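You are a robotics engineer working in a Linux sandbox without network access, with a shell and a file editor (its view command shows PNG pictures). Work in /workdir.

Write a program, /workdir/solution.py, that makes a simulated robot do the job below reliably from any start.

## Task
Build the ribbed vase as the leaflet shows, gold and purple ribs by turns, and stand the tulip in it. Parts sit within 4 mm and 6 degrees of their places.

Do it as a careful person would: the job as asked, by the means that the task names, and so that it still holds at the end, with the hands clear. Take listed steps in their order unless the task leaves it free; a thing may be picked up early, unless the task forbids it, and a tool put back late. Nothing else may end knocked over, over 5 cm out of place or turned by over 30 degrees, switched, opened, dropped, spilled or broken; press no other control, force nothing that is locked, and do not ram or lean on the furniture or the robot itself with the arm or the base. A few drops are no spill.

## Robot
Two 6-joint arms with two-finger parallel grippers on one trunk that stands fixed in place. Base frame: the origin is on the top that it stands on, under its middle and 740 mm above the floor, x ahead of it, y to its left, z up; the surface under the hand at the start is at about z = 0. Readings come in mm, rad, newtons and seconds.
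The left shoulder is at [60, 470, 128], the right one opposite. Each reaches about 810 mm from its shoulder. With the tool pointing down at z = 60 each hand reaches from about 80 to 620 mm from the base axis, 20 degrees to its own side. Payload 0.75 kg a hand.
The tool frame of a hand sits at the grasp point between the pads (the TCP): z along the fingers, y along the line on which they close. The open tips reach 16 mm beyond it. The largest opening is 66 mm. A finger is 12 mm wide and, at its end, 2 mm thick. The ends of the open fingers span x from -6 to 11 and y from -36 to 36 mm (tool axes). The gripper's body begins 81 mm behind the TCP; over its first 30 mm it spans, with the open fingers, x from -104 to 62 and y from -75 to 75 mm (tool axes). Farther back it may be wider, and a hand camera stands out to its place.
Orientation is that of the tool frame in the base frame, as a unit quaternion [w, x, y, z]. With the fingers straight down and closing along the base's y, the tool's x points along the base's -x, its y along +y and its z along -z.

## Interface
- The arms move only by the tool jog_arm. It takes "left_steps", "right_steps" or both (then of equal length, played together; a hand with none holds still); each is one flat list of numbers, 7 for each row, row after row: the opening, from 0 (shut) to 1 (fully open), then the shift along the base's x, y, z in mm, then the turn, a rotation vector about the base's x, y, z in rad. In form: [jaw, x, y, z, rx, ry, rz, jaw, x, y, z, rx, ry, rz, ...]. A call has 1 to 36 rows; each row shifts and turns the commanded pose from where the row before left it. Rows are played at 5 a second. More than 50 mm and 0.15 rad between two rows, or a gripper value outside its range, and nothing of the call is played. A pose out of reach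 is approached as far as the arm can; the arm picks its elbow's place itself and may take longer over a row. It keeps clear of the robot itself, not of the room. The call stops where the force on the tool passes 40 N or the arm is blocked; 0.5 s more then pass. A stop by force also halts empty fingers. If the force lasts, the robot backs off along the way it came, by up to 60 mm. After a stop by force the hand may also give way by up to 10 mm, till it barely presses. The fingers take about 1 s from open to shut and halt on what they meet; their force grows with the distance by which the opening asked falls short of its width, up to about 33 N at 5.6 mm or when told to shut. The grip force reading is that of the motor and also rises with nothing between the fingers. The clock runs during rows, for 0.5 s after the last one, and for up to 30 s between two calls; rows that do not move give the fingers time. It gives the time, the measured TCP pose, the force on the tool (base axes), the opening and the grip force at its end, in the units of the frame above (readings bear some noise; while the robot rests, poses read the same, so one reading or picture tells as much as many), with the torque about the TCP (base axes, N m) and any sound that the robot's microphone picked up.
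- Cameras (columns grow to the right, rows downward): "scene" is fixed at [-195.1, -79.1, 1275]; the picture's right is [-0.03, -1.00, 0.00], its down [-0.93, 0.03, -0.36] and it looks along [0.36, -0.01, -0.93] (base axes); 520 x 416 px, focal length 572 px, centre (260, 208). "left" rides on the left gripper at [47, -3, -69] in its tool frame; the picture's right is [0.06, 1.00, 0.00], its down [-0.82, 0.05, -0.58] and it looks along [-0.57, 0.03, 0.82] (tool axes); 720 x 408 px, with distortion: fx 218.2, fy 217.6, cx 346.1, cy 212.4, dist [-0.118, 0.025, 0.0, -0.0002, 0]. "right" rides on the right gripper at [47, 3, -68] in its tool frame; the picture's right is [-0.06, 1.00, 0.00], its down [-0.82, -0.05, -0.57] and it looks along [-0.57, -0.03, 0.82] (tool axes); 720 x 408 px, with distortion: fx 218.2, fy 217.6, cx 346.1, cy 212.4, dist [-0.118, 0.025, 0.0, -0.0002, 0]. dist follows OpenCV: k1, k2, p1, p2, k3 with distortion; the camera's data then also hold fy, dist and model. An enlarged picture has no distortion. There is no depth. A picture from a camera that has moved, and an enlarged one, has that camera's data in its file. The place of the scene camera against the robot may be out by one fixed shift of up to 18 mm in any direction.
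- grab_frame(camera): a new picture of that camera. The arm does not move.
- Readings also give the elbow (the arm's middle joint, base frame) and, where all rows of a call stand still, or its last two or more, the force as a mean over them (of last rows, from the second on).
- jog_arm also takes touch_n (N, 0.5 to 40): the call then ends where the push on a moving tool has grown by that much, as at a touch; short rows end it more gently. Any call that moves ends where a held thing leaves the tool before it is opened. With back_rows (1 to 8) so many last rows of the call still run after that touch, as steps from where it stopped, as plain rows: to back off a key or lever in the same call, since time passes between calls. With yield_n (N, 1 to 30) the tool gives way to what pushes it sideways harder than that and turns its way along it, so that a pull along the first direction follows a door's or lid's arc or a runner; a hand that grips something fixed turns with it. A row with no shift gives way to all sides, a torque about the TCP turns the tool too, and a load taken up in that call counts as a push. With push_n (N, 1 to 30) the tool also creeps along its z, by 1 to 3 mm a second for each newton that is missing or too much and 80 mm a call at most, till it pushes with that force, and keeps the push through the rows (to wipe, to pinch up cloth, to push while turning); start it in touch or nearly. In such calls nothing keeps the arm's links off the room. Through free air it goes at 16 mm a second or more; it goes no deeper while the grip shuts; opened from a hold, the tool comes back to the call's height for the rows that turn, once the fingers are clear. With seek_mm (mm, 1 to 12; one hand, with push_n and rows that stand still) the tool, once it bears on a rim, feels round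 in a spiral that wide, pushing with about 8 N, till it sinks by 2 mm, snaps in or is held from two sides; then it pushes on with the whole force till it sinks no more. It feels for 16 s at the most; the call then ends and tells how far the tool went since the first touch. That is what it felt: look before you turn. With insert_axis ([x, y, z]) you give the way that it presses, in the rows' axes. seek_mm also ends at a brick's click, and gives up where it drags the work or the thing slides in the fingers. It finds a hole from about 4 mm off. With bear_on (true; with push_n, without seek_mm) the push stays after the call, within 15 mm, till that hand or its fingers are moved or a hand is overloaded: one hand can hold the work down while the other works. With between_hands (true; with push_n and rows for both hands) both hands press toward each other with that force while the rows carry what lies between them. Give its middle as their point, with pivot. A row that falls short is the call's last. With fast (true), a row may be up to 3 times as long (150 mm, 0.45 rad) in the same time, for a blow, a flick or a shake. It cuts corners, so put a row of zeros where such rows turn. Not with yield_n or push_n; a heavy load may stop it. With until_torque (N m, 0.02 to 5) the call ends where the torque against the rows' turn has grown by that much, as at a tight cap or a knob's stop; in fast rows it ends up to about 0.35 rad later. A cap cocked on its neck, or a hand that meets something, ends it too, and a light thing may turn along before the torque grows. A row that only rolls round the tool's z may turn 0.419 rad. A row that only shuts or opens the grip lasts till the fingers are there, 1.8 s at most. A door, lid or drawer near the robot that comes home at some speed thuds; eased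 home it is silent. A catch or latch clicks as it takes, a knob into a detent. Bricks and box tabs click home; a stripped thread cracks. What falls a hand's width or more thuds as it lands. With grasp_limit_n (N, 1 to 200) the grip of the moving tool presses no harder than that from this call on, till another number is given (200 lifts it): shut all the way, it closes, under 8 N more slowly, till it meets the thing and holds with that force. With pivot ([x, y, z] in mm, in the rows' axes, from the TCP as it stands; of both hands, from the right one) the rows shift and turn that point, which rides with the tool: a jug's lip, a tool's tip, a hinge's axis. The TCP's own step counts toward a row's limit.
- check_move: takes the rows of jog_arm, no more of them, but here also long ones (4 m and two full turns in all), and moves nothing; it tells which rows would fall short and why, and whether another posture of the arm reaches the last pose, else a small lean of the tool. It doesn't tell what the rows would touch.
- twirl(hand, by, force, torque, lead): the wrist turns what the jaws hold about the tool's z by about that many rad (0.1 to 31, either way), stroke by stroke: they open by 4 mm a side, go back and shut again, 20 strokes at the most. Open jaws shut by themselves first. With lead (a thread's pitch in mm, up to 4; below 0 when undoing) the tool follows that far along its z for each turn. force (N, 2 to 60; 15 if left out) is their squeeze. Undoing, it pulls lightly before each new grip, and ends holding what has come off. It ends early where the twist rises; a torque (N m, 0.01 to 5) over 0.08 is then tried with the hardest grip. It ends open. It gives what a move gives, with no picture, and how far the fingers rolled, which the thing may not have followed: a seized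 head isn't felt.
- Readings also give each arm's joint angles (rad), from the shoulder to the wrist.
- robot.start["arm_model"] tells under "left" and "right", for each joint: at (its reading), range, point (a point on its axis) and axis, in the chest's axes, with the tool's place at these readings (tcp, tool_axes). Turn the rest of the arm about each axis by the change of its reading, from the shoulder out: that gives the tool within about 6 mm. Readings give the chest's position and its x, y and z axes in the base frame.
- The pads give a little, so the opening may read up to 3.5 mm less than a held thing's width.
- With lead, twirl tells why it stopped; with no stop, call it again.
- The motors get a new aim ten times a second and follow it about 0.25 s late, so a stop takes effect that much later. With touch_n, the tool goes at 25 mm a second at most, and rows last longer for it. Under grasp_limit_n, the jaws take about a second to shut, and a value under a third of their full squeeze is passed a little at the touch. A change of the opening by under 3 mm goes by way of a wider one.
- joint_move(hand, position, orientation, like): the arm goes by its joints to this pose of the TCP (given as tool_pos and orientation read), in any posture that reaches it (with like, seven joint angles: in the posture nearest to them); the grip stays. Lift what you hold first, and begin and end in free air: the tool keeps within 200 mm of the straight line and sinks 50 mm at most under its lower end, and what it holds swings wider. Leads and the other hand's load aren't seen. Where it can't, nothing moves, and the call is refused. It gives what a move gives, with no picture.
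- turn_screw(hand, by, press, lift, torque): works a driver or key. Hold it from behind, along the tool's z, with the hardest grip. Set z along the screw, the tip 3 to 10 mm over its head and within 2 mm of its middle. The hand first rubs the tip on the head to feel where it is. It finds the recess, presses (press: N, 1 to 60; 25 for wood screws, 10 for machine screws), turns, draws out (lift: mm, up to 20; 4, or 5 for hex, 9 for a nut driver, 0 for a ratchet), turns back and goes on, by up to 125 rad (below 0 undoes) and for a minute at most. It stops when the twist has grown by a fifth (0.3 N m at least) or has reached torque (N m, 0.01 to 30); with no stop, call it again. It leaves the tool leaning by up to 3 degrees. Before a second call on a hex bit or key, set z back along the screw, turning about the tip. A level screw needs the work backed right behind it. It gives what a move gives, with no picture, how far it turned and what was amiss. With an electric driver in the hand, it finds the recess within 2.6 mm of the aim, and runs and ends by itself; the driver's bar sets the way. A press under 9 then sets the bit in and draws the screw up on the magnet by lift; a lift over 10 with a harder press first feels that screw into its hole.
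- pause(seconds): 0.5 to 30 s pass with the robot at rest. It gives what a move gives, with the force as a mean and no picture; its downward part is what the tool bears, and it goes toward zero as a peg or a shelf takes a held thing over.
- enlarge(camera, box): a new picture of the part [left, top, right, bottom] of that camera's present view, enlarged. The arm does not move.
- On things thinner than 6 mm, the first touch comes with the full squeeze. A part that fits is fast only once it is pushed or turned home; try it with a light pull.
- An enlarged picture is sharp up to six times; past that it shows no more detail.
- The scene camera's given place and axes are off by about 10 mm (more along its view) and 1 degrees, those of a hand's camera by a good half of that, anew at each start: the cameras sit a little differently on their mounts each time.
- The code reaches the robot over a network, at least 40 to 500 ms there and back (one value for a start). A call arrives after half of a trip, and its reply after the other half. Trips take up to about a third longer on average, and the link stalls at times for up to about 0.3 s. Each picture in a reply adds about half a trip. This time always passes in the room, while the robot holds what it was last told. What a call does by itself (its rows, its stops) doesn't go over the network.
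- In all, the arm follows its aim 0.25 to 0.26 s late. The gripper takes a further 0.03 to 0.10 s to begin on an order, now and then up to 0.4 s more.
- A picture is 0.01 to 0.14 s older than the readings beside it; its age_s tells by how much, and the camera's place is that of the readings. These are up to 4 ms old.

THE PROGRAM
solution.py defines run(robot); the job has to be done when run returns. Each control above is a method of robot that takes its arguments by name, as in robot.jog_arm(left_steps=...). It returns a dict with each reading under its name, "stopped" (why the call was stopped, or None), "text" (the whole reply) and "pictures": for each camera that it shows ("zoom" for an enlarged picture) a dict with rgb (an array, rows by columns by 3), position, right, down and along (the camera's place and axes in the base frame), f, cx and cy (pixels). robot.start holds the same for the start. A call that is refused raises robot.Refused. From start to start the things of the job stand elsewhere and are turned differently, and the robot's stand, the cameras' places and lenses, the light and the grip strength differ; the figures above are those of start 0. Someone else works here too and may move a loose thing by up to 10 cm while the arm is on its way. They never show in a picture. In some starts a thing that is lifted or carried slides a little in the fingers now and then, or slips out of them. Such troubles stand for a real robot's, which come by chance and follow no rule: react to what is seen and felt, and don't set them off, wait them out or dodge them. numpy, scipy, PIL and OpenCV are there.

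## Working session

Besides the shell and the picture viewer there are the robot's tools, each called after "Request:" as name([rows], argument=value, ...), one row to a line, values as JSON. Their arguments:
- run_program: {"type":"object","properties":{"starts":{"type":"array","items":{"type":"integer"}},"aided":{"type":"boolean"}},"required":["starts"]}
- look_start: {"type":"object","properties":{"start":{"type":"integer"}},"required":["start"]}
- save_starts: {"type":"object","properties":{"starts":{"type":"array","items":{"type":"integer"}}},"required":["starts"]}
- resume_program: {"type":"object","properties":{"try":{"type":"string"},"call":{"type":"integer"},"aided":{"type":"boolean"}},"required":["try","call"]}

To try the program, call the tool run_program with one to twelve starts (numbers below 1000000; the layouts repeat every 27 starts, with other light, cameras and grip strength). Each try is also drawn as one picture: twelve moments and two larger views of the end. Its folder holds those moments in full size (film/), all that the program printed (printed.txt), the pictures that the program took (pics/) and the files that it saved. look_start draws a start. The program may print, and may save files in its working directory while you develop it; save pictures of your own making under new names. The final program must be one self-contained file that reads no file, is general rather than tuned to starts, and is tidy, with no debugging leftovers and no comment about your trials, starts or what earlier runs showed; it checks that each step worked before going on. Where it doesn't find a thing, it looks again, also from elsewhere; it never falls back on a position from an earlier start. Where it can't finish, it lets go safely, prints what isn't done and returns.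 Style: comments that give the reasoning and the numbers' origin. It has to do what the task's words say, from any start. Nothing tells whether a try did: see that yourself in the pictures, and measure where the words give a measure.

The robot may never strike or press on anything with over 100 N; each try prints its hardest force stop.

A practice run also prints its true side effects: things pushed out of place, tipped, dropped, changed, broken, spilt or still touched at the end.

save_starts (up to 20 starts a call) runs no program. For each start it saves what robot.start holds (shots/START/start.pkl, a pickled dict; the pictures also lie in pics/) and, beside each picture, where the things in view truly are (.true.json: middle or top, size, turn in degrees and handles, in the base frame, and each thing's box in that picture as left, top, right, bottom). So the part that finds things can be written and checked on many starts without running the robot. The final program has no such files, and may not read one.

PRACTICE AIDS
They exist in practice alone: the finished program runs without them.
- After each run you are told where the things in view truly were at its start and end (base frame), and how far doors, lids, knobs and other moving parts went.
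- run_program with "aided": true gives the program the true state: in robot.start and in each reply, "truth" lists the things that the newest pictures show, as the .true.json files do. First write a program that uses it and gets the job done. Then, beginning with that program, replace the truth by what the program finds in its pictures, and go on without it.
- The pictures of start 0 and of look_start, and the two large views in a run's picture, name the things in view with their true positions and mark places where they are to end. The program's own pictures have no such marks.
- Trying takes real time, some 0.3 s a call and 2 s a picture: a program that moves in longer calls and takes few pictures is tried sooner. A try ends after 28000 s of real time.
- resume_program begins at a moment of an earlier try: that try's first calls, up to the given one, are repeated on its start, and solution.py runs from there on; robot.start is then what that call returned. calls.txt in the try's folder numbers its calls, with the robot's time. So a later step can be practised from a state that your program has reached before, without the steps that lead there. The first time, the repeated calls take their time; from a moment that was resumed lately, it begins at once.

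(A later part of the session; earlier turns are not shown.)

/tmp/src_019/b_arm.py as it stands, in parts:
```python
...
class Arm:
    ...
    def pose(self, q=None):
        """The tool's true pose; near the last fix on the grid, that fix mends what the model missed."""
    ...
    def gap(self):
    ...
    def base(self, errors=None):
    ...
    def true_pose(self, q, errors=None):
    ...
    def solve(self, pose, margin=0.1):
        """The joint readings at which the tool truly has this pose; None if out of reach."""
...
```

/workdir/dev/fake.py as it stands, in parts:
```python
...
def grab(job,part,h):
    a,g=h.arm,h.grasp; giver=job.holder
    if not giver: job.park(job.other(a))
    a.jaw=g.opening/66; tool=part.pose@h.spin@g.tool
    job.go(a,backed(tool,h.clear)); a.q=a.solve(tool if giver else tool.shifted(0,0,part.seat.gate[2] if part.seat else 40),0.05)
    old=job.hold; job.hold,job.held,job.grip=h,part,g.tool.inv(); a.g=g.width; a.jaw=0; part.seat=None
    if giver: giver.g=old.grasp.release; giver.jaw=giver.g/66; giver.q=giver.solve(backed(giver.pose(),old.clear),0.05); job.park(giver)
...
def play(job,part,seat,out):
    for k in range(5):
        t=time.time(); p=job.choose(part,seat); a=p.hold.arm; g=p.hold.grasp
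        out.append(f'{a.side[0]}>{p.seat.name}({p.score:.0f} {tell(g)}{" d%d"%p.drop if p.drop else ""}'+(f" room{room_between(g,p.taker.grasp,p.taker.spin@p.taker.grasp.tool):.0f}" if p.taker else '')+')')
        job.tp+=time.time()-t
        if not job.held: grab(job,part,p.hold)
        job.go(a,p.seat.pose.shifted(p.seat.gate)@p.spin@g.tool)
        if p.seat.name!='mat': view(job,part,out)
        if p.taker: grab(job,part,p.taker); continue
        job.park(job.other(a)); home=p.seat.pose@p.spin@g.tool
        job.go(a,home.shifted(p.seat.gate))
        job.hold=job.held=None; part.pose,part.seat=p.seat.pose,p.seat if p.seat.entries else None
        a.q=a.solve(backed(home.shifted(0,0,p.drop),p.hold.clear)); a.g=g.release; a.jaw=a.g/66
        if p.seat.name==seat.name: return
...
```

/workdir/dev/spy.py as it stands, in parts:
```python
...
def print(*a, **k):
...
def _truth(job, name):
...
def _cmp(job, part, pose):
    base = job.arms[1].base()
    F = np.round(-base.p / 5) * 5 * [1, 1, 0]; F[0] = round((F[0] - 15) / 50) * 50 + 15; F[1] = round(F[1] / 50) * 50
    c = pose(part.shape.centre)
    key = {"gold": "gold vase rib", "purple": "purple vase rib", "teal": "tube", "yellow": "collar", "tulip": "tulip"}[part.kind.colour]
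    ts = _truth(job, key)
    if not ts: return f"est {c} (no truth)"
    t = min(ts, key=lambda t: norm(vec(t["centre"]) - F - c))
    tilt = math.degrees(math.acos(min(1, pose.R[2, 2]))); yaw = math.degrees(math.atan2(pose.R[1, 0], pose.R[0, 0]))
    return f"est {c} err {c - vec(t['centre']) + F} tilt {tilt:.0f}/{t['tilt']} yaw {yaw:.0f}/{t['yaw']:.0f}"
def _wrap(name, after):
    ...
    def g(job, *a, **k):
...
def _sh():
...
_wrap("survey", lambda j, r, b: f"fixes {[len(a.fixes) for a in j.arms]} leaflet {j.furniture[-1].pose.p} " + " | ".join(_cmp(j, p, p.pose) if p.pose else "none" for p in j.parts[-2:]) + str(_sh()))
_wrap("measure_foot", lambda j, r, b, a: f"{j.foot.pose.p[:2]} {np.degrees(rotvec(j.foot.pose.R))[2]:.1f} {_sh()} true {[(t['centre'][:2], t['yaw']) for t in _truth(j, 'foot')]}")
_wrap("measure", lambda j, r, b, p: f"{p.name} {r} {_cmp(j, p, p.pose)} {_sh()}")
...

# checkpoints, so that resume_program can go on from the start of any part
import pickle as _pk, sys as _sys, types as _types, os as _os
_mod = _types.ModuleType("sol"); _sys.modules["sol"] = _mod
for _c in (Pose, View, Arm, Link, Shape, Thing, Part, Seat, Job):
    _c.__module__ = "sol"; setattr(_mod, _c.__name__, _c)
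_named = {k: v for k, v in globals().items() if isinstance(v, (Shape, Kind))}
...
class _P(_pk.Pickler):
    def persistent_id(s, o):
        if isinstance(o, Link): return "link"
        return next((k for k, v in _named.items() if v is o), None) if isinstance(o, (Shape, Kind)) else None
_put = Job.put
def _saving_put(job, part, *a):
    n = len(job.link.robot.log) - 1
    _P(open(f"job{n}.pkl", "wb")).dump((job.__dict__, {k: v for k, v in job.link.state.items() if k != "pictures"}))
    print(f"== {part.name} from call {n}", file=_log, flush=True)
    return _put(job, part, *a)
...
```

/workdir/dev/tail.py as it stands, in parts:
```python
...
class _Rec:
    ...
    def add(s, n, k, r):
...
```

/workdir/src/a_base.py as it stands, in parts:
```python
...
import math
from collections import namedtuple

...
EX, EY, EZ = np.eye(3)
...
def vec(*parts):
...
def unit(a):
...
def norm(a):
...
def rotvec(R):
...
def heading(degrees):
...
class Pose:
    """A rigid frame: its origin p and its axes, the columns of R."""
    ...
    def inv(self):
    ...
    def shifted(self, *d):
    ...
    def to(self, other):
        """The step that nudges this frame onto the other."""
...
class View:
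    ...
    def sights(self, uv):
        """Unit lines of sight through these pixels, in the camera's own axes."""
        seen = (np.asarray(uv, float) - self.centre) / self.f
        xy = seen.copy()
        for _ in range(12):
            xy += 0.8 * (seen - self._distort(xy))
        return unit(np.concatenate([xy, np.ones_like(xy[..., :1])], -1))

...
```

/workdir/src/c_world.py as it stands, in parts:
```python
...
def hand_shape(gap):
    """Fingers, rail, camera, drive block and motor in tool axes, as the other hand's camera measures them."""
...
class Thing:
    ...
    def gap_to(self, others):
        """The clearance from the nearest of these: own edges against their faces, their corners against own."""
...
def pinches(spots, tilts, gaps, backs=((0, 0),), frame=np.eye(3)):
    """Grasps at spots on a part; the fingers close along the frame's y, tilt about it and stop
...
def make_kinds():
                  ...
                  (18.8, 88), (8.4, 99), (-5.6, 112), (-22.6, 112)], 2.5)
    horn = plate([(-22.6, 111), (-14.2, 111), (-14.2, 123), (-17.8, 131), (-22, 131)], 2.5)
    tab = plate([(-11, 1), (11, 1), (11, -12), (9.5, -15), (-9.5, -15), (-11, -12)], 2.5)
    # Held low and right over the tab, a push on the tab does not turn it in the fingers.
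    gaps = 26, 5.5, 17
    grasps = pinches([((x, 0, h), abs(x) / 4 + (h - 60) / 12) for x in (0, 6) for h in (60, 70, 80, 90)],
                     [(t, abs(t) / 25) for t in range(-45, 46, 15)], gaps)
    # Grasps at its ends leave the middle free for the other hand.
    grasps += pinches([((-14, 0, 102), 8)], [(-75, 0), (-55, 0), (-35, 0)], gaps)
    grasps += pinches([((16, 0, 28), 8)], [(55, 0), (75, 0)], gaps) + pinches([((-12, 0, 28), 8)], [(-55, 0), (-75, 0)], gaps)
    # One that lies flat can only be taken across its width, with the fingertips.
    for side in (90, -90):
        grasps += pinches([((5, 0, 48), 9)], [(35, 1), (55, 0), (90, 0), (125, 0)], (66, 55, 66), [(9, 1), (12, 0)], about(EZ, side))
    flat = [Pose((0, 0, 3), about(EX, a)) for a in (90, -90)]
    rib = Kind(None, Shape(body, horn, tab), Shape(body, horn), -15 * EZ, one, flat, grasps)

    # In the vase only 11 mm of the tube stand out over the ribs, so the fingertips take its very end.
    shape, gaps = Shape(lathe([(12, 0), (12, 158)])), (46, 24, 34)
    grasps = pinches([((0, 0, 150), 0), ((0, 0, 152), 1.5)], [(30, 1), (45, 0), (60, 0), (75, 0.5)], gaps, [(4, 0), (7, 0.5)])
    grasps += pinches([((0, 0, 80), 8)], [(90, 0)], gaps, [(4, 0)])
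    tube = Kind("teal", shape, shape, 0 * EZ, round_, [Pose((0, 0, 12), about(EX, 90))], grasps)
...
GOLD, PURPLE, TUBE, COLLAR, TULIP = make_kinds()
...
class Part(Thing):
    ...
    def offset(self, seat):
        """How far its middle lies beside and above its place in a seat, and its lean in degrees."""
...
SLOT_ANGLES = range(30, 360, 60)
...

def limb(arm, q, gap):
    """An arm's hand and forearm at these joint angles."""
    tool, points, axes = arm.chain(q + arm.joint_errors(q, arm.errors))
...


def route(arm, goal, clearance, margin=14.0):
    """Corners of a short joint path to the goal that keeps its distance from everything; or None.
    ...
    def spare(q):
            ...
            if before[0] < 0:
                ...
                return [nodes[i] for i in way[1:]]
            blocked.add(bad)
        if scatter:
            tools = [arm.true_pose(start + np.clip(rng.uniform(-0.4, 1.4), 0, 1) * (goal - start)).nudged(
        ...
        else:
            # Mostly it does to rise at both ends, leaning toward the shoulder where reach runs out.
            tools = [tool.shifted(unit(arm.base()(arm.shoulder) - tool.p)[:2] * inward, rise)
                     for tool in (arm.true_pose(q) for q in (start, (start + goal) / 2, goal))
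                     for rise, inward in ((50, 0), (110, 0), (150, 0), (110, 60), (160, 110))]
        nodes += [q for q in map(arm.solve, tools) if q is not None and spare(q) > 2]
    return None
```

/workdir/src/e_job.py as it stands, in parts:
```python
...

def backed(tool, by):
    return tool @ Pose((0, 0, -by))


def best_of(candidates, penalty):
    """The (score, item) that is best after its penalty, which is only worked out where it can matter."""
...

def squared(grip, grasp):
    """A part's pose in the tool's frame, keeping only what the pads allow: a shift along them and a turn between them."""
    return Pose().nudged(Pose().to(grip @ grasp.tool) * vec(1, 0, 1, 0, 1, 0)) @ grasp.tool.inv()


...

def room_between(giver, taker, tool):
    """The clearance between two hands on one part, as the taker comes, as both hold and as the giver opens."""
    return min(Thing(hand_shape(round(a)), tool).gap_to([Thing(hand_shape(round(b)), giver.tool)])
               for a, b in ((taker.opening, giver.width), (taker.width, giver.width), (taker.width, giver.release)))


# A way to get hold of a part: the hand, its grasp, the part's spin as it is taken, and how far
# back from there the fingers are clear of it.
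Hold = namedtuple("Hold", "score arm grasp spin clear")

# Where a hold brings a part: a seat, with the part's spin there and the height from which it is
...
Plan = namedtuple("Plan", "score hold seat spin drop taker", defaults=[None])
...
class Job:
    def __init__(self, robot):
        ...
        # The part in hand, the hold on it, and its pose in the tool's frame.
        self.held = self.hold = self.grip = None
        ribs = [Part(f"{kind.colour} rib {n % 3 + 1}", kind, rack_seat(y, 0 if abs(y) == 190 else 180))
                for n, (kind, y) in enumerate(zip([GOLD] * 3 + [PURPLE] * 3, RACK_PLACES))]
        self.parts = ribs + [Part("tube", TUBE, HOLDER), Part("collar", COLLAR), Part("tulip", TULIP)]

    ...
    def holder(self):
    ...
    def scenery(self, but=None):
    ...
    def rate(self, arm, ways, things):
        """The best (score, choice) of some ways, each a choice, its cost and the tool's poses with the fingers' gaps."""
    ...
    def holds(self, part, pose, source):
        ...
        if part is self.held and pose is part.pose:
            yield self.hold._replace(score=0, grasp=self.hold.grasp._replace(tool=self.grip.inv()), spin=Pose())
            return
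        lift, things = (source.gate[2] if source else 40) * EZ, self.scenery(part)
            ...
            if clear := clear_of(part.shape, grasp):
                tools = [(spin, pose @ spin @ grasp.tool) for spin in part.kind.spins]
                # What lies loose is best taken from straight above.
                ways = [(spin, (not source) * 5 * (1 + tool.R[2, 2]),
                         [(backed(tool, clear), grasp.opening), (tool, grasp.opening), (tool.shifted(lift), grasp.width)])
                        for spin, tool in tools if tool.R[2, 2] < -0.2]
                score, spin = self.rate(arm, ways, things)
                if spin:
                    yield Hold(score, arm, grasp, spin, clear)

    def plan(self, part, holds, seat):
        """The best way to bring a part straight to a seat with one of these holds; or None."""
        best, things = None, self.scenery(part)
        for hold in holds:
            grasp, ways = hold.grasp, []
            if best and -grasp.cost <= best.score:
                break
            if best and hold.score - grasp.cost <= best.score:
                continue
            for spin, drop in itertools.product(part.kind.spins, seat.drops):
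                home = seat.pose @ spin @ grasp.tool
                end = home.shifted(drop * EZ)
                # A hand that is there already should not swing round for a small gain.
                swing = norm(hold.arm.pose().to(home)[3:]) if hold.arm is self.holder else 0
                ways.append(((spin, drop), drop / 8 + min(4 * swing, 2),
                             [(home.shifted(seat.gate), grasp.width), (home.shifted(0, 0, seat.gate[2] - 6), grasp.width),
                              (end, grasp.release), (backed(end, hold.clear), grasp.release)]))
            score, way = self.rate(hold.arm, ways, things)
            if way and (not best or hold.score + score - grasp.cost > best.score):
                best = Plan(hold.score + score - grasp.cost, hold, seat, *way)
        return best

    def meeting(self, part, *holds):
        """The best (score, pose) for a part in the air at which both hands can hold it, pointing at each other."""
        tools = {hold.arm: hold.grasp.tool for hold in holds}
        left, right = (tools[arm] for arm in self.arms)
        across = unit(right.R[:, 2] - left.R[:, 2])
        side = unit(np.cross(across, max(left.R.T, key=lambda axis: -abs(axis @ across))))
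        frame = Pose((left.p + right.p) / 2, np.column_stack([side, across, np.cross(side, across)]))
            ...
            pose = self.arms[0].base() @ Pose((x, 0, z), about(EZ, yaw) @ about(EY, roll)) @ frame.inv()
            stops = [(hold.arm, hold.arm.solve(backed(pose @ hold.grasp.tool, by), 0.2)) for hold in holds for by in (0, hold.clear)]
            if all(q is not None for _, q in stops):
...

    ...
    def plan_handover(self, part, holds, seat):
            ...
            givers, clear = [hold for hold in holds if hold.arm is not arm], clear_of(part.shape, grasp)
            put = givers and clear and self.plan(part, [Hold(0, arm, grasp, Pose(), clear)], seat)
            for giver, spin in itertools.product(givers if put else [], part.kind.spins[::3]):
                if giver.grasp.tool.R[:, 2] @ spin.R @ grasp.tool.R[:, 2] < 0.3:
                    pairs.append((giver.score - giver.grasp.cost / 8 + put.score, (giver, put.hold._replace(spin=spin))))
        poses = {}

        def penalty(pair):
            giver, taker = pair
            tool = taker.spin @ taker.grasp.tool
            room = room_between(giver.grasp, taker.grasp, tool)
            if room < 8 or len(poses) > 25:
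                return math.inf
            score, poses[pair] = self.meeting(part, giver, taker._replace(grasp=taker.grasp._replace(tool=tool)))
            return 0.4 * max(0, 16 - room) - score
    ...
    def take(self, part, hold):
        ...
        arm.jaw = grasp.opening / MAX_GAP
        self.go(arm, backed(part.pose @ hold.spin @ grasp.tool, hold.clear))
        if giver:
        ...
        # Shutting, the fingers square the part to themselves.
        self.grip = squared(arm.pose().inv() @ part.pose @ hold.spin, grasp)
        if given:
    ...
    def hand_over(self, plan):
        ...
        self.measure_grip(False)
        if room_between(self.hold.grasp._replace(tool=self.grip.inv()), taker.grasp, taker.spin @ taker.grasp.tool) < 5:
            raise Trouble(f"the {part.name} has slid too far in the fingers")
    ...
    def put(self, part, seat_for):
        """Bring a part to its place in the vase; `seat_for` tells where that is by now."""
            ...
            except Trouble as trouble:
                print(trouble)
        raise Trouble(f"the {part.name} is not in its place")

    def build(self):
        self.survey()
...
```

```bash
cd /workdir && python3 - <<'E'
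p='/workdir/src/e_job.py'; s=open(p).read()
def rep(a,b,n=1):
    global s
    assert s.count(a)>=1,a
    assert n==0 or s.count(a)==n,(a,s.count(a))
    s=s.replace(a,b)
rep('''def squared(grip, grasp):''','def squared(grip, tool):')
rep('Pose().to(grip @ grasp.tool) * vec(1, 0, 1, 0, 1, 0)) @ grasp.tool.inv()','Pose().to(grip @ tool) * vec(1, 0, 1, 0, 1, 0)) @ tool.inv()')
rep('''def room_between(giver, taker, tool):
    """The clearance between two hands on one part, as the taker comes, as both hold and as the giver opens."""
    return min(Thing(hand_shape(round(a)), tool).gap_to([Thing(hand_shape(round(b)), giver.tool)])
               for a, b in ((taker.opening, giver.width), (taker.width, giver.width), (taker.width, giver.release)))


# A way to get hold of a part: the hand, its grasp, the part's spin as it is taken, and how far
# back from there the fingers are clear of it.
Hold = namedtuple("Hold", "score arm grasp spin clear")
''','''def room_between(giver, taker):
    """The clearance between two holds on one part, as the taker comes, as both hold and as the giver opens."""
    old, new = giver.grasp, taker.grasp
    return min(Thing(hand_shape(round(a)), taker.tool).gap_to([Thing(hand_shape(round(b)), giver.tool)])
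               for a, b in ((new.opening, old.width), (new.width, old.width), (new.width, old.release)))


# A way to hold a part: the hand, its grasp, the tool's pose in the part's frame (the grasp's, spun
# round the part or as measured), and how far back from there the fingers are clear of it.
Hold = namedtuple("Hold", "score arm grasp tool clear")
''')
rep('''        self.held = self.hold = self.grip = None
''','''        self.held = self.hold = self.grip = None
        # How often each (hand, grasp, seat's name) has failed.
        self.failures = Counter()
''')
rep('''            yield self.hold._replace(score=0, grasp=self.hold.grasp._replace(tool=self.grip.inv()), spin=Pose())
''','''            yield self.hold._replace(score=0, tool=self.grip.inv())
''')
rep('''                tools = [(spin, pose @ spin @ grasp.tool) for spin in part.kind.spins]
''','''                tools = [(spin @ grasp.tool, pose @ spin @ grasp.tool) for spin in part.kind.spins]
''')
rep('''                ways = [(spin, (not source)''','''                ways = [(spun, (not source)''')
rep('''for spin, tool in tools if tool.R[2, 2] < -0.2]
                score, spin = self.rate(arm, ways, things)
                if spin:
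                    yield Hold(score, arm, grasp, spin, clear)''','''for spun, tool in tools if tool.R[2, 2] < -0.2]
                score, spun = self.rate(arm, ways, things)
                if spun:
                    yield Hold(score, arm, grasp, spun, clear)''')
a=s.index('    def plan(self'); b=s.index('    def meeting')
s=s[:a]+'''    def plan(self, part, holds, seat):
        """The best way to bring a part straight to a seat with one of these holds; or None."""
        best, things = None, self.scenery(part)
        for hold in holds:
            arm, grasp, ways = hold.arm, hold.grasp, []
            bound = hold.score - grasp.cost - 6 * self.failures[arm, grasp, seat.name]
            if best and -grasp.cost <= best.score:
                break
            if best and bound <= best.score:
                continue
            for spin in part.kind.spins:
                home = seat.pose @ spin @ hold.tool
                gate = home.shifted(seat.gate)
                # A hand that is there already should not swing round for a small gain.
                cost = min(4 * norm(arm.pose().to(home)[3:]), 2) if arm is self.holder else 0
                # A rib gets to a gate between its neighbours only over their tops or from farther out.
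                if seat.name in SLOT_ANGLES and all(arm.solve(gate.shifted(d)) is None for d in (100 * EZ, 60 * heading(seat.name))):
                    cost += 8
                for drop in seat.drops:
                    end = home.shifted(drop * EZ)
                    ways.append(((spin, drop), cost + drop / 8, [(gate, grasp.width), (home.shifted(0, 0, seat.gate[2] - 6), grasp.width),
                                                                 (end, grasp.release), (backed(end, hold.clear), grasp.release)]))
            score, way = self.rate(arm, ways, things)
            if way and (not best or bound + score > best.score):
                best = Plan(bound + score, hold, seat, *way)
        return best

'''+s[b:]
rep('tools = {hold.arm: hold.grasp.tool for hold in holds}','tools = {hold.arm: hold.tool for hold in holds}')
rep('backed(pose @ hold.grasp.tool, by)','backed(pose @ hold.tool, by)')
rep('[Hold(0, arm, grasp, Pose(), clear)]','[Hold(0, arm, grasp, grasp.tool, clear)]')
rep('''                if giver.grasp.tool.R[:, 2] @ spin.R @ grasp.tool.R[:, 2] < 0.3:
                    pairs.append((giver.score - giver.grasp.cost / 8 + put.score, (giver, put.hold._replace(spin=spin))))
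''','''                if giver.tool.R[:, 2] @ spin.R @ grasp.tool.R[:, 2] < 0.3:
                    failed = self.failures[giver.arm, giver.grasp, "air"] + self.failures[arm, grasp, "air"]
                    pairs.append((giver.score - giver.grasp.cost / 8 + put.score - 3 * failed,
                                  (giver, put.hold._replace(tool=spin @ grasp.tool))))
''')
rep('''            giver, taker = pair
            tool = taker.spin @ taker.grasp.tool
            room = room_between(giver.grasp, taker.grasp, tool)
''','''            room = room_between(*pair)
''')
rep('self.meeting(part, giver, taker._replace(grasp=taker.grasp._replace(tool=tool)))','self.meeting(part, *pair)')
rep('part.pose @ hold.spin @ grasp.tool','part.pose @ hold.tool',2)
rep('squared(arm.pose().inv() @ part.pose @ hold.spin, grasp)','squared(arm.pose().inv() @ part.pose, hold.tool)')
rep('room_between(self.hold.grasp._replace(tool=self.grip.inv()), taker.grasp, taker.spin @ taker.grasp.tool)','room_between(self.hold._replace(tool=self.grip.inv()), taker)')
rep('''        for _ in range(12):
            try:
''','''        self.failures.clear()
        for _ in range(12):
            plan = None
            try:
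''')
rep('''                print(trouble)
''','''                print(trouble)
                for hold in filter(None, (plan.hold, plan.taker) if plan else ()):
                    self.failures[hold.arm, hold.grasp, plan.seat.name] += 1
''')
open(p,'w').write(s)
p='/workdir/src/a_base.py'; s=open(p).read()
rep('import namedtuple','import Counter, namedtuple'); open(p,'w').write(s)

p='/workdir/src/c_world.py'; s=open(p).read()
rep('''            # Mostly it does to rise at both ends, leaning toward the shoulder where reach runs out.
            tools = [tool.shifted(unit(arm.base()(arm.shoulder) - tool.p)[:2] * inward, rise)
                     for tool in (arm.true_pose(q) for q in (start, (start + goal) / 2, goal))
                     for rise, inward in ((50, 0), (110, 0), (150, 0), (110, 60), (160, 110))]
''','''            # Mostly it does to back off and rise at both ends, leaning toward the shoulder where reach runs out.
            tools = [backed(tool, back).shifted(unit(arm.base()(arm.shoulder) - tool.p)[:2] * inward, rise)
                     for tool in (arm.true_pose(q) for q in (start, (start + goal) / 2, goal))
                     for back, rise, inward in ((0, 50, 0), (0, 110, 0), (0, 150, 0), (0, 110, 60), (0, 160, 110),
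                                                (30, 20, 0), (30, 140, 0))]
''')
rep('''            blocked.add(bad)
''','''            blocked.add(bad)
''')
rep('''        nodes += [q for q in map(arm.solve, tools) if q is not None and spare(q) > 2]
    return None''','''        nodes += [q for q in map(arm.solve, tools) if q is not None and spare(q) > 2]
    return route(arm, goal, clearance, 8.0) if margin > 8 else None''')
rep('''def limb(arm, q, gap):''','''def backed(tool, by):
    return tool @ Pose(-by * EZ)


def limb(arm, q, gap):''')
open(p,'w').write(s)
p='/workdir/src/e_job.py'; s=open(p).read()
rep('''def backed(tool, by):
    return tool @ Pose((0, 0, -by))


''',''); open(p,'w').write(s)
p='/workdir/dev/fake.py'; s=open(p).read()
rep('part.pose@h.spin@g.tool','part.pose@h.tool'); rep('h,part,g.tool.inv()','h,part,h.tool.inv()')
rep('room_between(g,p.taker.grasp,p.taker.spin@p.taker.grasp.tool)','room_between(p.hold,p.taker)')
rep('p.spin@g.tool','p.spin@p.hold.tool',0)
open(p,'w').write(s)
E
(OMP_NUM_THREADS=1 timeout 550 python3 dev/fake.py 1 5 8 0 > /tmp/f1.txt 2>&1 &); OMP_NUM_THREADS=1 timeout 550 python3 dev/fake.py 3 18 21 25 > /tmp/f2.txt 2>&1; sleep 20; cat /tmp/f1.txt /tmp/f2.txt
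```

```text
1 [315. -50.] r>270(-11 h58t35) l>air(-14 h28t-75 room13) r>30(-14 h90t0) l>150(-1 h60t15) r>air(-8 h102t-35 room9) l>90(-5 h60t45) v-9 r>330(-2 h60t30) v-11 r>210(-2 h60t30) v-10 r>tube(-3 h154t60 d8) r>collar(-1 h18t0) r>air(-4 h90t90 room23) l>tulip(-5 h164t90 d15) | legs 6 t route 60 plan 103 all 172
5 [ 215. -100.] r>270(-0 h60t0) v-10 v-11 l>air(-3 h28t-75 room18) r>30(-4 h70t15) v-10 l>150(-1 h60t15) r>90(-7 h60t15) v-10 v-11 r>330(-2 h60t30) v-10 r>210(-2 h60t30) v-12 r>tube(-3 h154t60 d8) r>collar(-1 h18t0) r>tulip(-6 h164t90 d8) | legs 4 t route 112 plan 42 all 162
8 [215. -50.] l>270(-3 h80t-30) l>30(-1 h60t0) v-10 l>150(-0 h60t0) r>90(-14 h80t15) v-10 r>330(-2 h60t30) v-10 r>210(-2 h60t30) v-10 l>tube(-3 h154t60 d8) r>collar(-1 h18t0) r>tulip(-8 h150t90 d22) | legs 6 t route 91 plan 45 all 146
3 [215.   0.] l>270(-1 h60t-15) l>30(-0 h60t0) v-11 l>150(-0 h60t0) v-9 r>air(-10 h80t-30 room17) l>90(-11 h28t55) v-10 r>330(-2 h60t30) v-10 r>210(-2 h60t30) v-10 l>tube(-3 h154t60 d8) l>collar(-1 h18t0) r>tulip(-4 h164t90 d8) | legs 3 t route 43 plan 45 all 100
18 [315. -50.] r>270(-11 h58t35) l>air(-14 h28t-75 room13) r>30(-14 h90t0) l>150(-1 h60t15) r>air(-8 h102t-35 room9) l>90(-5 h60t45) v-9 r>330(-2 h60t30) v-11 r>210(-2 h60t30) v-10 r>tube(-3 h154t60 d8) r>collar(-1 h18t0) r>tulip(-3 h164t90 d8) | legs 6 t route 56 plan 37 all 102
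21 [ 215. -100.] r>270(-0 h60t0) v-10 v-11 l>air(-3 h28t-75 room18) r>30(-4 h70t15) v-10 l>150(-1 h60t15) r>90(-7 h60t15) v-10 v-11 r>330(-2 h60t30) v-10 r>210(-2 h60t30) v-12 r>tube(-3 h154t60 d8) r>collar(-1 h18t0) r>tulip(-3 h164t90 d8) | legs 5 t route 111 plan 41 all 161
25 [215. -50.] l>270(-3 h80t-30) l>30(-1 h60t0) l>150(-0 h60t0) r>90(-14 h80t15) v-9 v-10 r>330(-2 h60t30) v-10 r>210(-2 h60t30) v-10 l>tube(-3 h154t60 d8) r>collar(-1 h18t0) r>tulip(-5 h164t90 d8) | legs 6 t route 105 plan 37 all 152
```

```bash
cd /workdir && python3 - <<'E'
def rep(a,b,n=1):
    global s
    assert s.count(a)>=1,a
    assert n==0 or s.count(a)==n,(a,s.count(a))
    s=s.replace(a,b)
p='/workdir/src/e_job.py'; s=open(p).read()
rep('''                # A rib gets to a gate between its neighbours only over their tops or from farther out.
                if seat.name in SLOT_ANGLES and all(arm.solve(gate.shifted(d)) is None for d in (100 * EZ, 60 * heading(seat.name))):
                    cost += 8
''','''                # A purple rib gets between the gold ones only over their tops or from farther out.
                if part.kind is PURPLE and seat.name in SLOT_ANGLES:
                    cost += 5 * all(arm.solve(gate.shifted(d)) is None for d in (100 * EZ, 60 * heading(seat.name)))
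''')
open(p,'w').write(s)
p='/workdir/src/c_world.py'; s=open(p).read()
rep('''pinches([((16, 0, 28), 8)], [(55, 0), (75, 0)], gaps) + pinches([((-12, 0, 28), 8)], [(-55, 0), (-75, 0)], gaps)''',
 '''pinches([((6, 0, 28), 6), ((16, 0, 28), 9)], [(55, 0), (75, 0)], gaps)
    grasps += pinches([((-12, 0, 28), 9)], [(-55, 0), (-75, 0)], gaps)''')
rep('((-14, 0, 102), 8)','((-14, 0, 102), 10)'); rep('((5, 0, 48), 9)','((5, 0, 48), 16)')
open(p,'w').write(s)
p='/workdir/dev/spy.py'; s=open(p).read()
a=s.index('_wrap("measure_foot"'); b=s.index('# checkpoints')
s=s[:a]+'''_wrap("measure_foot", lambda j, r, b: f"{j.foot.pose.p[:2]} {np.degrees(rotvec(j.foot.pose.R))[2]:.1f} {_sh()} true {[(t['centre'][:2], t['yaw']) for t in _truth(j, 'foot') + _truth(j, 'board')]}")
_wrap("measure", lambda j, r, b, p: f"{p.name} {r} {_cmp(j, p, p.pose)} {_sh()}" + (f" off {vec(p.offset(p.seat))}" if p.seat else ""))
_wrap("choose", lambda j, r, b, p, s: f"{p.name} {r.hold.arm.side}>{r.seat.name} score {r.score:.0f} at {r.hold.grasp.tool.p} z {r.hold.grasp.tool.R[:, 2]} drop {r.drop}")
_wrap("take", lambda j, r, b, p, h: f"gap {h.arm.gap()} {_sh()} slip {h.tool.to(j.grip.inv()) * vec(1, 1, 1, 57, 57, 57)}")
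_wrap("measure_grip", lambda j, r, b, s: f"{_cmp(j, j.held, j.held.pose)} tip moved {j.grip(j.held.kind.tip) - b[1](j.held.kind.tip)} turned {np.degrees(b[1].to(j.grip)[3:])} {_sh()}")
_wrap("lower", lambda j, r, b, plan, o: f"{r} {_cmp(j, j.held, j.holder.pose() @ j.grip)} calls {len(j.link.robot.log) - j._mark}")

'''+s[b:]
rep('''    c = pose(part.shape.centre)
''','''    c = pose(part.shape.centre)
    for t in _truth(job, "board"):
        if abs(t["centre"][0] - 25 - F[0]) < 6: F = vec(t["centre"][0] - 25, t["centre"][1], 0)
''')
rep('Part, Seat, Job):','Part, Seat, Job, Hold, Grasp):')
rep('''        return next((k for k, v in _named.items() if v is o), None) if isinstance(o, (Shape, Kind)) else None''','''        return next((k for k, v in _named.items() if v is o), None) if isinstance(o, (Shape, Kind)) else None''')
rep('''    n = len(job.link.robot.log) - 1
''','''    n = len(job.link.robot.log) - 1; job.failures.clear()
''')
open(p,'w').write(s)
E
(OMP_NUM_THREADS=1 timeout 550 python3 dev/fake.py 1 > /tmp/f1.txt 2>&1 &); OMP_NUM_THREADS=1 timeout 550 python3 dev/fake.py 3 > /tmp/f2.txt 2>&1; sleep 60; cat /tmp/f1.txt /tmp/f2.txt; dev/build.sh dev/spy.py; ls dev/resume.txt
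```

```text
3 [215.   0.] l>270(-1 h60t-15) l>30(-0 h60t0) v-11 l>150(-0 h60t0) v-9 r>air(-9 h102t-35 room30) l>90(-8 h28t55) v-10 r>330(-2 h60t30) v-10 r>210(-2 h60t30) v-10 l>tube(-3 h154t60 d8) l>collar(-1 h18t0) r>tulip(-4 h164t90 d8) | legs 3 t route 51 plan 49 all 111
1820 solution.py
ls: cannot access 'dev/resume.txt': No such file or directory
```

```bash
sleep 30; cat /tmp/f1.txt; ps aux | grep fake | head -3
```

```text
1 [315. -50.] l>270(-5 h90t-30) l>air(-7 h28t-75 room13) r>30(-6 h90t0) l>150(-1 h60t15) r>air(-9 h102t-35 room9) l>90(-5 h60t45) v-9 r>330(-2 h60t30) v-11 r>210(-2 h60t30) v-10 r>tube(-3 h154t60 d8) r>collar(-1 h18t0) r>air(-4 h90t90 room23) l>tulip(-5 h164t90 d15) | legs 6 t route 66 plan 101 all 178
agent     4872  0.0  0.0   4320  2660 ?        S    19:47   0:00 grep fake
```

Request:
run_program(starts=[1,3], aided=true)

```text
start 1: the program ran to its end; ended at 1525 s after 585 calls; force stops 0; side effects: none; picture: runs/020_start1/film.png
truly, at the start (base frame, mm): gold vase rib middle [280.0, 85.0, 84.0], turned -180.0 degrees; purple vase rib middle [280.0, -185.0, 84.0], turned -180.0 degrees; gold vase rib middle [290.0, 140.0, 84.0], turned 0.0 degrees; purple vase rib middle [290.0, -240.0, 84.0], turned 0.0 degrees; gold vase rib middle [280.0, 195.0, 84.0], turned -180.0 degrees; purple vase rib middle [280.0, -295.0, 84.0], turned -180.0 degrees; teal vase tube middle [415.0, 100.0, 87.0], turned -90.0 degrees; gold vase collar middle [431.0, -309.0, 15.0], turned 87.0 degrees; red glitter tulip middle [378.0, -214.0, 19.0], turned -179.0 degrees; marble vase foot middle [315.0, -50.0, 19.0], turned -90.0 degrees; teal project board middle [340.0, -50.0, 22.0], turned -90.0 degrees; vase leaflet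 middle [594.0, 33.0, 133.0], turned -91.0 degrees
truly, at the end (base frame, mm): gold vase rib middle [316.0, -91.0, 88.0], turned -91.0 degrees; purple vase rib middle [317.0, -9.0, 88.0], turned 89.0 degrees; gold vase rib middle [352.0, -29.0, 88.0], turned 30.0 degrees; purple vase rib middle [352.0, -71.0, 88.0], turned -30.0 degrees; gold vase rib middle [281.0, -29.0, 88.0], turned 150.0 degrees; purple vase rib middle [280.0, -70.0, 88.0], turned -150.0 degrees; teal vase tube middle [316.0, -50.0, 93.0], turned 180.0 degrees; gold vase collar middle [316.0, -50.0, 149.0], turned 52.0 degrees; red glitter tulip middle [318.0, -48.0, 129.0], turned -145.0 degrees
the collar is not where it was

start 3: the program ran to its end; ended at 1341 s after 535 calls; force stops 0; side effects: none; picture: runs/020_start3/film.png
truly, at the start (base frame, mm): gold vase rib middle [180.0, 135.0, 84.0], turned -180.0 degrees; purple vase rib middle [180.0, -135.0, 84.0], turned -180.0 degrees; gold vase rib middle [190.0, 190.0, 84.0], turned 0.0 degrees; purple vase rib middle [190.0, -190.0, 84.0], turned 0.0 degrees; gold vase rib middle [180.0, 245.0, 84.0], turned -180.0 degrees; purple vase rib middle [180.0, -245.0, 84.0], turned -180.0 degrees; teal vase tube middle [315.0, 150.0, 87.0], turned -90.0 degrees; gold vase collar middle [335.0, 75.0, 15.0], turned 8.0 degrees; red glitter tulip middle [338.0, -101.0, 19.0], turned 179.0 degrees
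truly, at the end (base frame, mm): gold vase rib middle [218.0, -43.0, 88.0], turned -89.0 degrees; purple vase rib middle [217.0, 38.0, 88.0], turned 90.0 degrees; gold vase rib middle [253.0, 18.0, 88.0], turned 30.0 degrees; purple vase rib middle [253.0, -23.0, 88.0], turned -30.0 degrees; gold vase rib middle [182.0, 17.0, 88.0], turned 151.0 degrees; purple vase rib middle [182.0, -23.0, 88.0], turned -149.0 degrees; teal vase tube middle [217.0, -3.0, 93.0], turned 14.0 degrees; gold vase collar middle [217.0, -3.0, 149.0], turned 103.0 degrees; red glitter tulip middle [214.0, -4.0, 129.0], turned -144.0 degrees
```

```bash
cd /workdir; ls; ls runs | tail -5; cat runs/020_start1/spy.txt | head -120; cat runs/020_start1/printed.txt | head -40
```

```text
__pycache__
dev
pics
runs
shots
solution.py
src
start0
019_start4
019_start5
019_start8
020_start1
020_start3
[39 #18] survey fixes [6, 6] leaflet [188.   0.   0.] est [ 117.2 -260.9   14.3] err [ 1.2 -1.9 -0.7] tilt 2/0 yaw 1/87 | est [  64.2 -160.3   16.1] err [ 1.2  3.7 -2.9] tilt 92/86 yaw 179/-179[0.87, 0.64, 0.37, 0.65]
== gold rib 1 from call 18
[39 #18] choose gold rib 1 left>270 score -5 at [ 0.  0. 90.] z [ 0.5  0.  -0.9] drop 0
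[79 #30] take gap 5.9 [1.0] slip [-0.1  0.   1.5  0.   0.1  0. ]
[113 #45] measure_foot [-0.2  0.2] -0.0 [0.81, 0.77] true [([315.0, -50.0], -90.0), ([340.0, -50.0], -90.0)]
[113 #45] measure_grip est [ -1.6 -59.4 132.2] err [-0.6 -0.4  0.2] tilt 1/1 yaw -90/-90 tip moved [-0.2  0.4  1.3] turned [-0.  -0.2 -0.3] [0.98]
[255 #107] lower True est [ -1.7 -41.8  88.5] err [ 0.3 -0.8  0.5] tilt 0/1 yaw -90/-91 calls 61
[279 #117] measure gold rib 1 True est [ -1.3 -40.5  88.4] err [-0.3 -0.5  0.4] tilt 0/0 yaw -91/-90 [0.86] off [1.2 0.4 0.3]
== gold rib 2 from call 117
[279 #117] choose gold rib 2 left>air score -7 at [-12.   0.  28.] z [ 1.   0.  -0.3] drop 0
[307 #126] take gap 5.7 [1.0] slip [ 0.   0.   1.2  0.  -0.1  0. ]
[339 #137] measure_grip est [ 41.8  40.7 272.1] err [-0.2 -1.3  1.1] tilt 48/48 yaw -69/-68 tip moved [-1.2 -0.6 -1.1] turned [0.3 0.5 0.1] [0.84]
[379 #153] take gap 5.6 [0.82] slip [-0.7 -0.   1.1 -0.   0.1  0. ]
[379 #153] choose gold rib 2 right>30 score -6 at [ 0.  0. 90.] z [ 0.  0. -1.] drop 0
[401 #165] measure_foot [-0.6  0.9] -0.4 [0.79, 0.72] true [([315.0, -49.0], -90.0), ([340.0, -50.0], -90.0)]
[401 #165] measure_grip est [ 49.   28.6 122.9] err [-0.  -0.4  0.9] tilt 1/1 yaw 30/30 tip moved [-3.9 -1.8 -2.1] turned [ 0.6 -0.8  0.2] [0.97]
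[444 #181] lower True est [35.8 22.5 88.9] err [0.8 0.5 0.9] tilt 0/1 yaw 30/30 calls 15
[466 #191] measure gold rib 2 True est [36.2 21.5 89.3] err [ 0.2 -0.5  1.3] tilt 1/0 yaw 31/30 [0.91] off [1.1 1.2 0.6]
== gold rib 3 from call 191
[466 #191] choose gold rib 3 left>150 score -1 at [ 0.  0. 60.] z [-0.3  0.  -1. ] drop 0
[493 #200] take gap 6.1 [0.98] slip [ 0.2  0.   0.3 -0.   0.1  0. ]
[522 #214] measure_foot [-0.8  1. ] -0.5 [0.94, 0.93] true [([315.0, -49.0], -90.0), ([340.0, -50.0], -90.0)]
[522 #214] measure_grip est [-54.3  30.7 125.4] err [-1.3 -0.3  1.4] tilt 0/0 yaw 149/149 tip moved [ 0.6  0.2 -1.2] turned [-0.1 -0.   0.2] [1.0]
[568 #230] lower True est [-35.9  19.6  89. ] err [-0.9 -0.4  1. ] tilt 1/1 yaw 149/150 calls 14
[591 #240] measure gold rib 3 True est [-35.2  22.6  89.8] err [-0.2  1.6  1.8] tilt 0/0 yaw 155/150 [0.78] off [1.3 1.6 0.1]
== purple rib 1 from call 240
[591 #240] choose purple rib 1 right>air score -9 at [-14.   0. 102.] z [ 0.6  0.  -0.8] drop 0
[628 #249] take gap 5.8 [1.0] slip [-0.3  0.  -1.5  0.  -0.2  0. ]
[662 #260] measure_grip est [-104.5   59.1  263.9] err [-1.5  1.1  0.9] tilt 5/5 yaw 90/90 tip moved [0.4 1.4 1.3] turned [ 0.   0.6 -0.2] [1.0]
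[704 #275] take gap 5.9 [1.0] slip [ 0.3  0.  -0.2  0.   0.   0. ]
[704 #275] choose purple rib 1 left>90 score -4 at [ 6.  0. 60.] z [-0.7  0.  -0.7] drop 0
[727 #287] measure_foot [-0.2  0.4] -0.5 [1.0, 0.45] true [([315.0, -50.0], -90.0), ([340.0, -50.0], -90.0)]
[727 #287] measure_grip est [ -0.6  60.4 122. ] err [-0.6  0.4  1. ] tilt 1/1 yaw 89/89 tip moved [-1.6  0.4 -2.1] turned [ 0.  -0.8  0.1] [0.94]
[774 #304] lower True est [ 1.  38.9 88.8] err [-1.  -0.1 -0.2] tilt 1/2 yaw 90/90 calls 16
[801 #315] measure purple rib 1 True est [ 0.8 41.  88.7] err [-0.2 -0.   0.7] tilt 0/0 yaw 89/89 [0.92] off [1.  0.6 0.4]
== purple rib 2 from call 315
[801 #315] choose purple rib 2 right>330 score -2 at [ 0.  0. 60.] z [-0.5  0.  -0.9] drop 0
[832 #326] take gap 5.7 [0.77] slip [ 0.4  0.   0.4  0.  -0.1  0. ]
[859 #340] measure_foot [ 0.4 -0.9] -0.5 [0.85, 0.25] true [([316.0, -51.0], -91.0), ([340.0, -50.0], -90.0)]
[859 #340] measure_grip est [ 51.1 -28.6 125.4] err [ 0.1 -0.6  0.4] tilt 1/1 yaw -30/-31 tip moved [ 0.1  0.3 -0.7] turned [-0.2  0.3 -0.5] [0.88]
[906 #357] lower True est [ 36.6 -20.4  88.7] err [-0.4 -0.4  0.7] tilt 0/1 yaw -31/-31 calls 16
[931 #367] measure purple rib 2 True est [ 36.2 -21.   88.7] err [0.2 0.  0.7] tilt 1/0 yaw -29/-30 [0.89] off [0.9 0.5 1. ]
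== purple rib 3 from call 367
[931 #367] choose purple rib 3 right>210 score -2 at [ 0.  0. 70.] z [-0.5  0.  -0.9] drop 0
[956 #376] take gap 5.8 [0.69] slip [ 0.7  0.  -0.3  0.  -0.3 -0. ]
[984 #390] measure_foot [ 0.6 -0.6] -0.5 [0.69, 0.12] true [([316.0, -50.0], -91.0), ([340.0, -50.0], -90.0)]
[984 #390] measure_grip est [-53.5 -30.6 122.9] err [-0.5 -0.6 -0.1] tilt 0/0 yaw -151/-151 tip moved [ 1.   0.7 -0.9] turned [-0.2  0.1  0.3] [0.95]
[1027 #406] lower True est [-34.9 -18.6  88.6] err [-0.9 -0.6 -0.4] tilt 0/1 yaw -150/-150 calls 15
[1056 #417] measure purple rib 3 True est [-35.6 -19.9  89.1] err [-0.6  0.1  1.1] tilt 0/0 yaw -151/-150 [0.99] off [1.1 0.9 0.3]
== tube from call 417
[1056 #417] choose tube right>tube score -4 at [  6.1   0.  155.5] z [-0.9  0.  -0.5] drop 8
[1092 #426] take gap 22.6 [0.95] slip [ 0.   0.2 -0.5  0.1 -0.  -0. ]
[1130 #441] measure_foot [0.6 0.1] -0.5 [0.92, 0.3] true [([316.0, -50.0], -91.0), ([340.0, -50.0], -90.0)]
[1130 #441] measure_grip est [ -1.4   0.2 265.6] err [-0.4 -0.8  0.6] tilt 3/2 yaw -91/180 tip moved [1.9 1.8 2.9] turned [-0.4  2.1 -0.3] [0.96]
[1186 #461] lower True est [  1.4  -0.9 102. ] err [-0.6  0.1  0. ] tilt 0/0 yaw -90/180 calls 19
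[1213 #472] measure tube True est [ 0.3 -1.  93.8] err [-0.7 -1.   0.8] tilt 1/0 yaw -1/180 [0.98] off [1.1 0.6 0.9]
== collar from call 472
[1227 #478] measure collar True est [ 116.6 -259.8   14.7] err [ 0.6 -0.8 -0.3] tilt 0/0 yaw 1/87 [0.99]
[1227 #478] choose collar right>collar score -0 at [ 0.   0.  17.5] z [ 0.  0. -1.] drop 0
the collar is not where it was
[1244 #487] measure collar True est [ 124.6 -230.8   14.8] err [ 0.6 -0.8 -0.2] tilt 1/0 yaw 4/86 [0.02, 0.98]
[1244 #487] choose collar right>collar score -0 at [ 0.   0.  17.5] z [ 0.  0. -1.] drop 0
[1263 #495] take gap 57.4 [0.89] slip [-0.1  0.1  0.6  0.   0.   0. ]
[1294 #505] measure_grip est [  0.1  -1.2 193.9] err [ 0.1 -1.2  0.9] tilt 1/1 yaw -31/52 tip moved [-0.7 -0.9  0.5] turned [-0.6 -0.1  0.1] [0.93]
[1333 #520] lower True est [  0.2  -1.3 149. ] err [-0.8 -1.3  0. ] tilt 0/0 yaw -30/52 calls 14
[1363 #531] measure collar True est [  0.2   0.1 149.2] err [-0.8  0.1  0.2] tilt 1/0 yaw 1/52 [0.75] off [0.4 0.5 0.6]
== tulip from call 531
[1378 #537] measure tulip True est [  58.7 -163.4   19.4] err [0.7 0.6 0.4] tilt 86/86 yaw -176/-179 [0.87]
[1378 #537] choose tulip right>tulip score -10 at [  8.   0. 150.] z [-1.  0. -0.] drop 22
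[1410 #545] take gap 6.8 [0.94] slip [ 0.2  0.4 -0.2 -0.1  0.   0. ]
[1442 #556] measure_grip est [ -2.3   1.2 298.5] err [-0.3 -0.8  1.5] tilt 0/0 yaw -105/-144 tip moved [-0.1 -0.4  3.3] turned [ 0.6  0.8 -0.2] [0.95]
[1488 #573] lower True est [  1.7  -0.9 149.8] err [-0.3  0.1  1.8] tilt 0/0 yaw -105/-145 calls 16
[1518 #584] measure tulip True est [  2.9   1.7 130.2] err [-0.1 -0.3  1.2] tilt 2/1 yaw -2/-145 [0.83] off [2.8 1.  2. ]
the collar is not where it was
```

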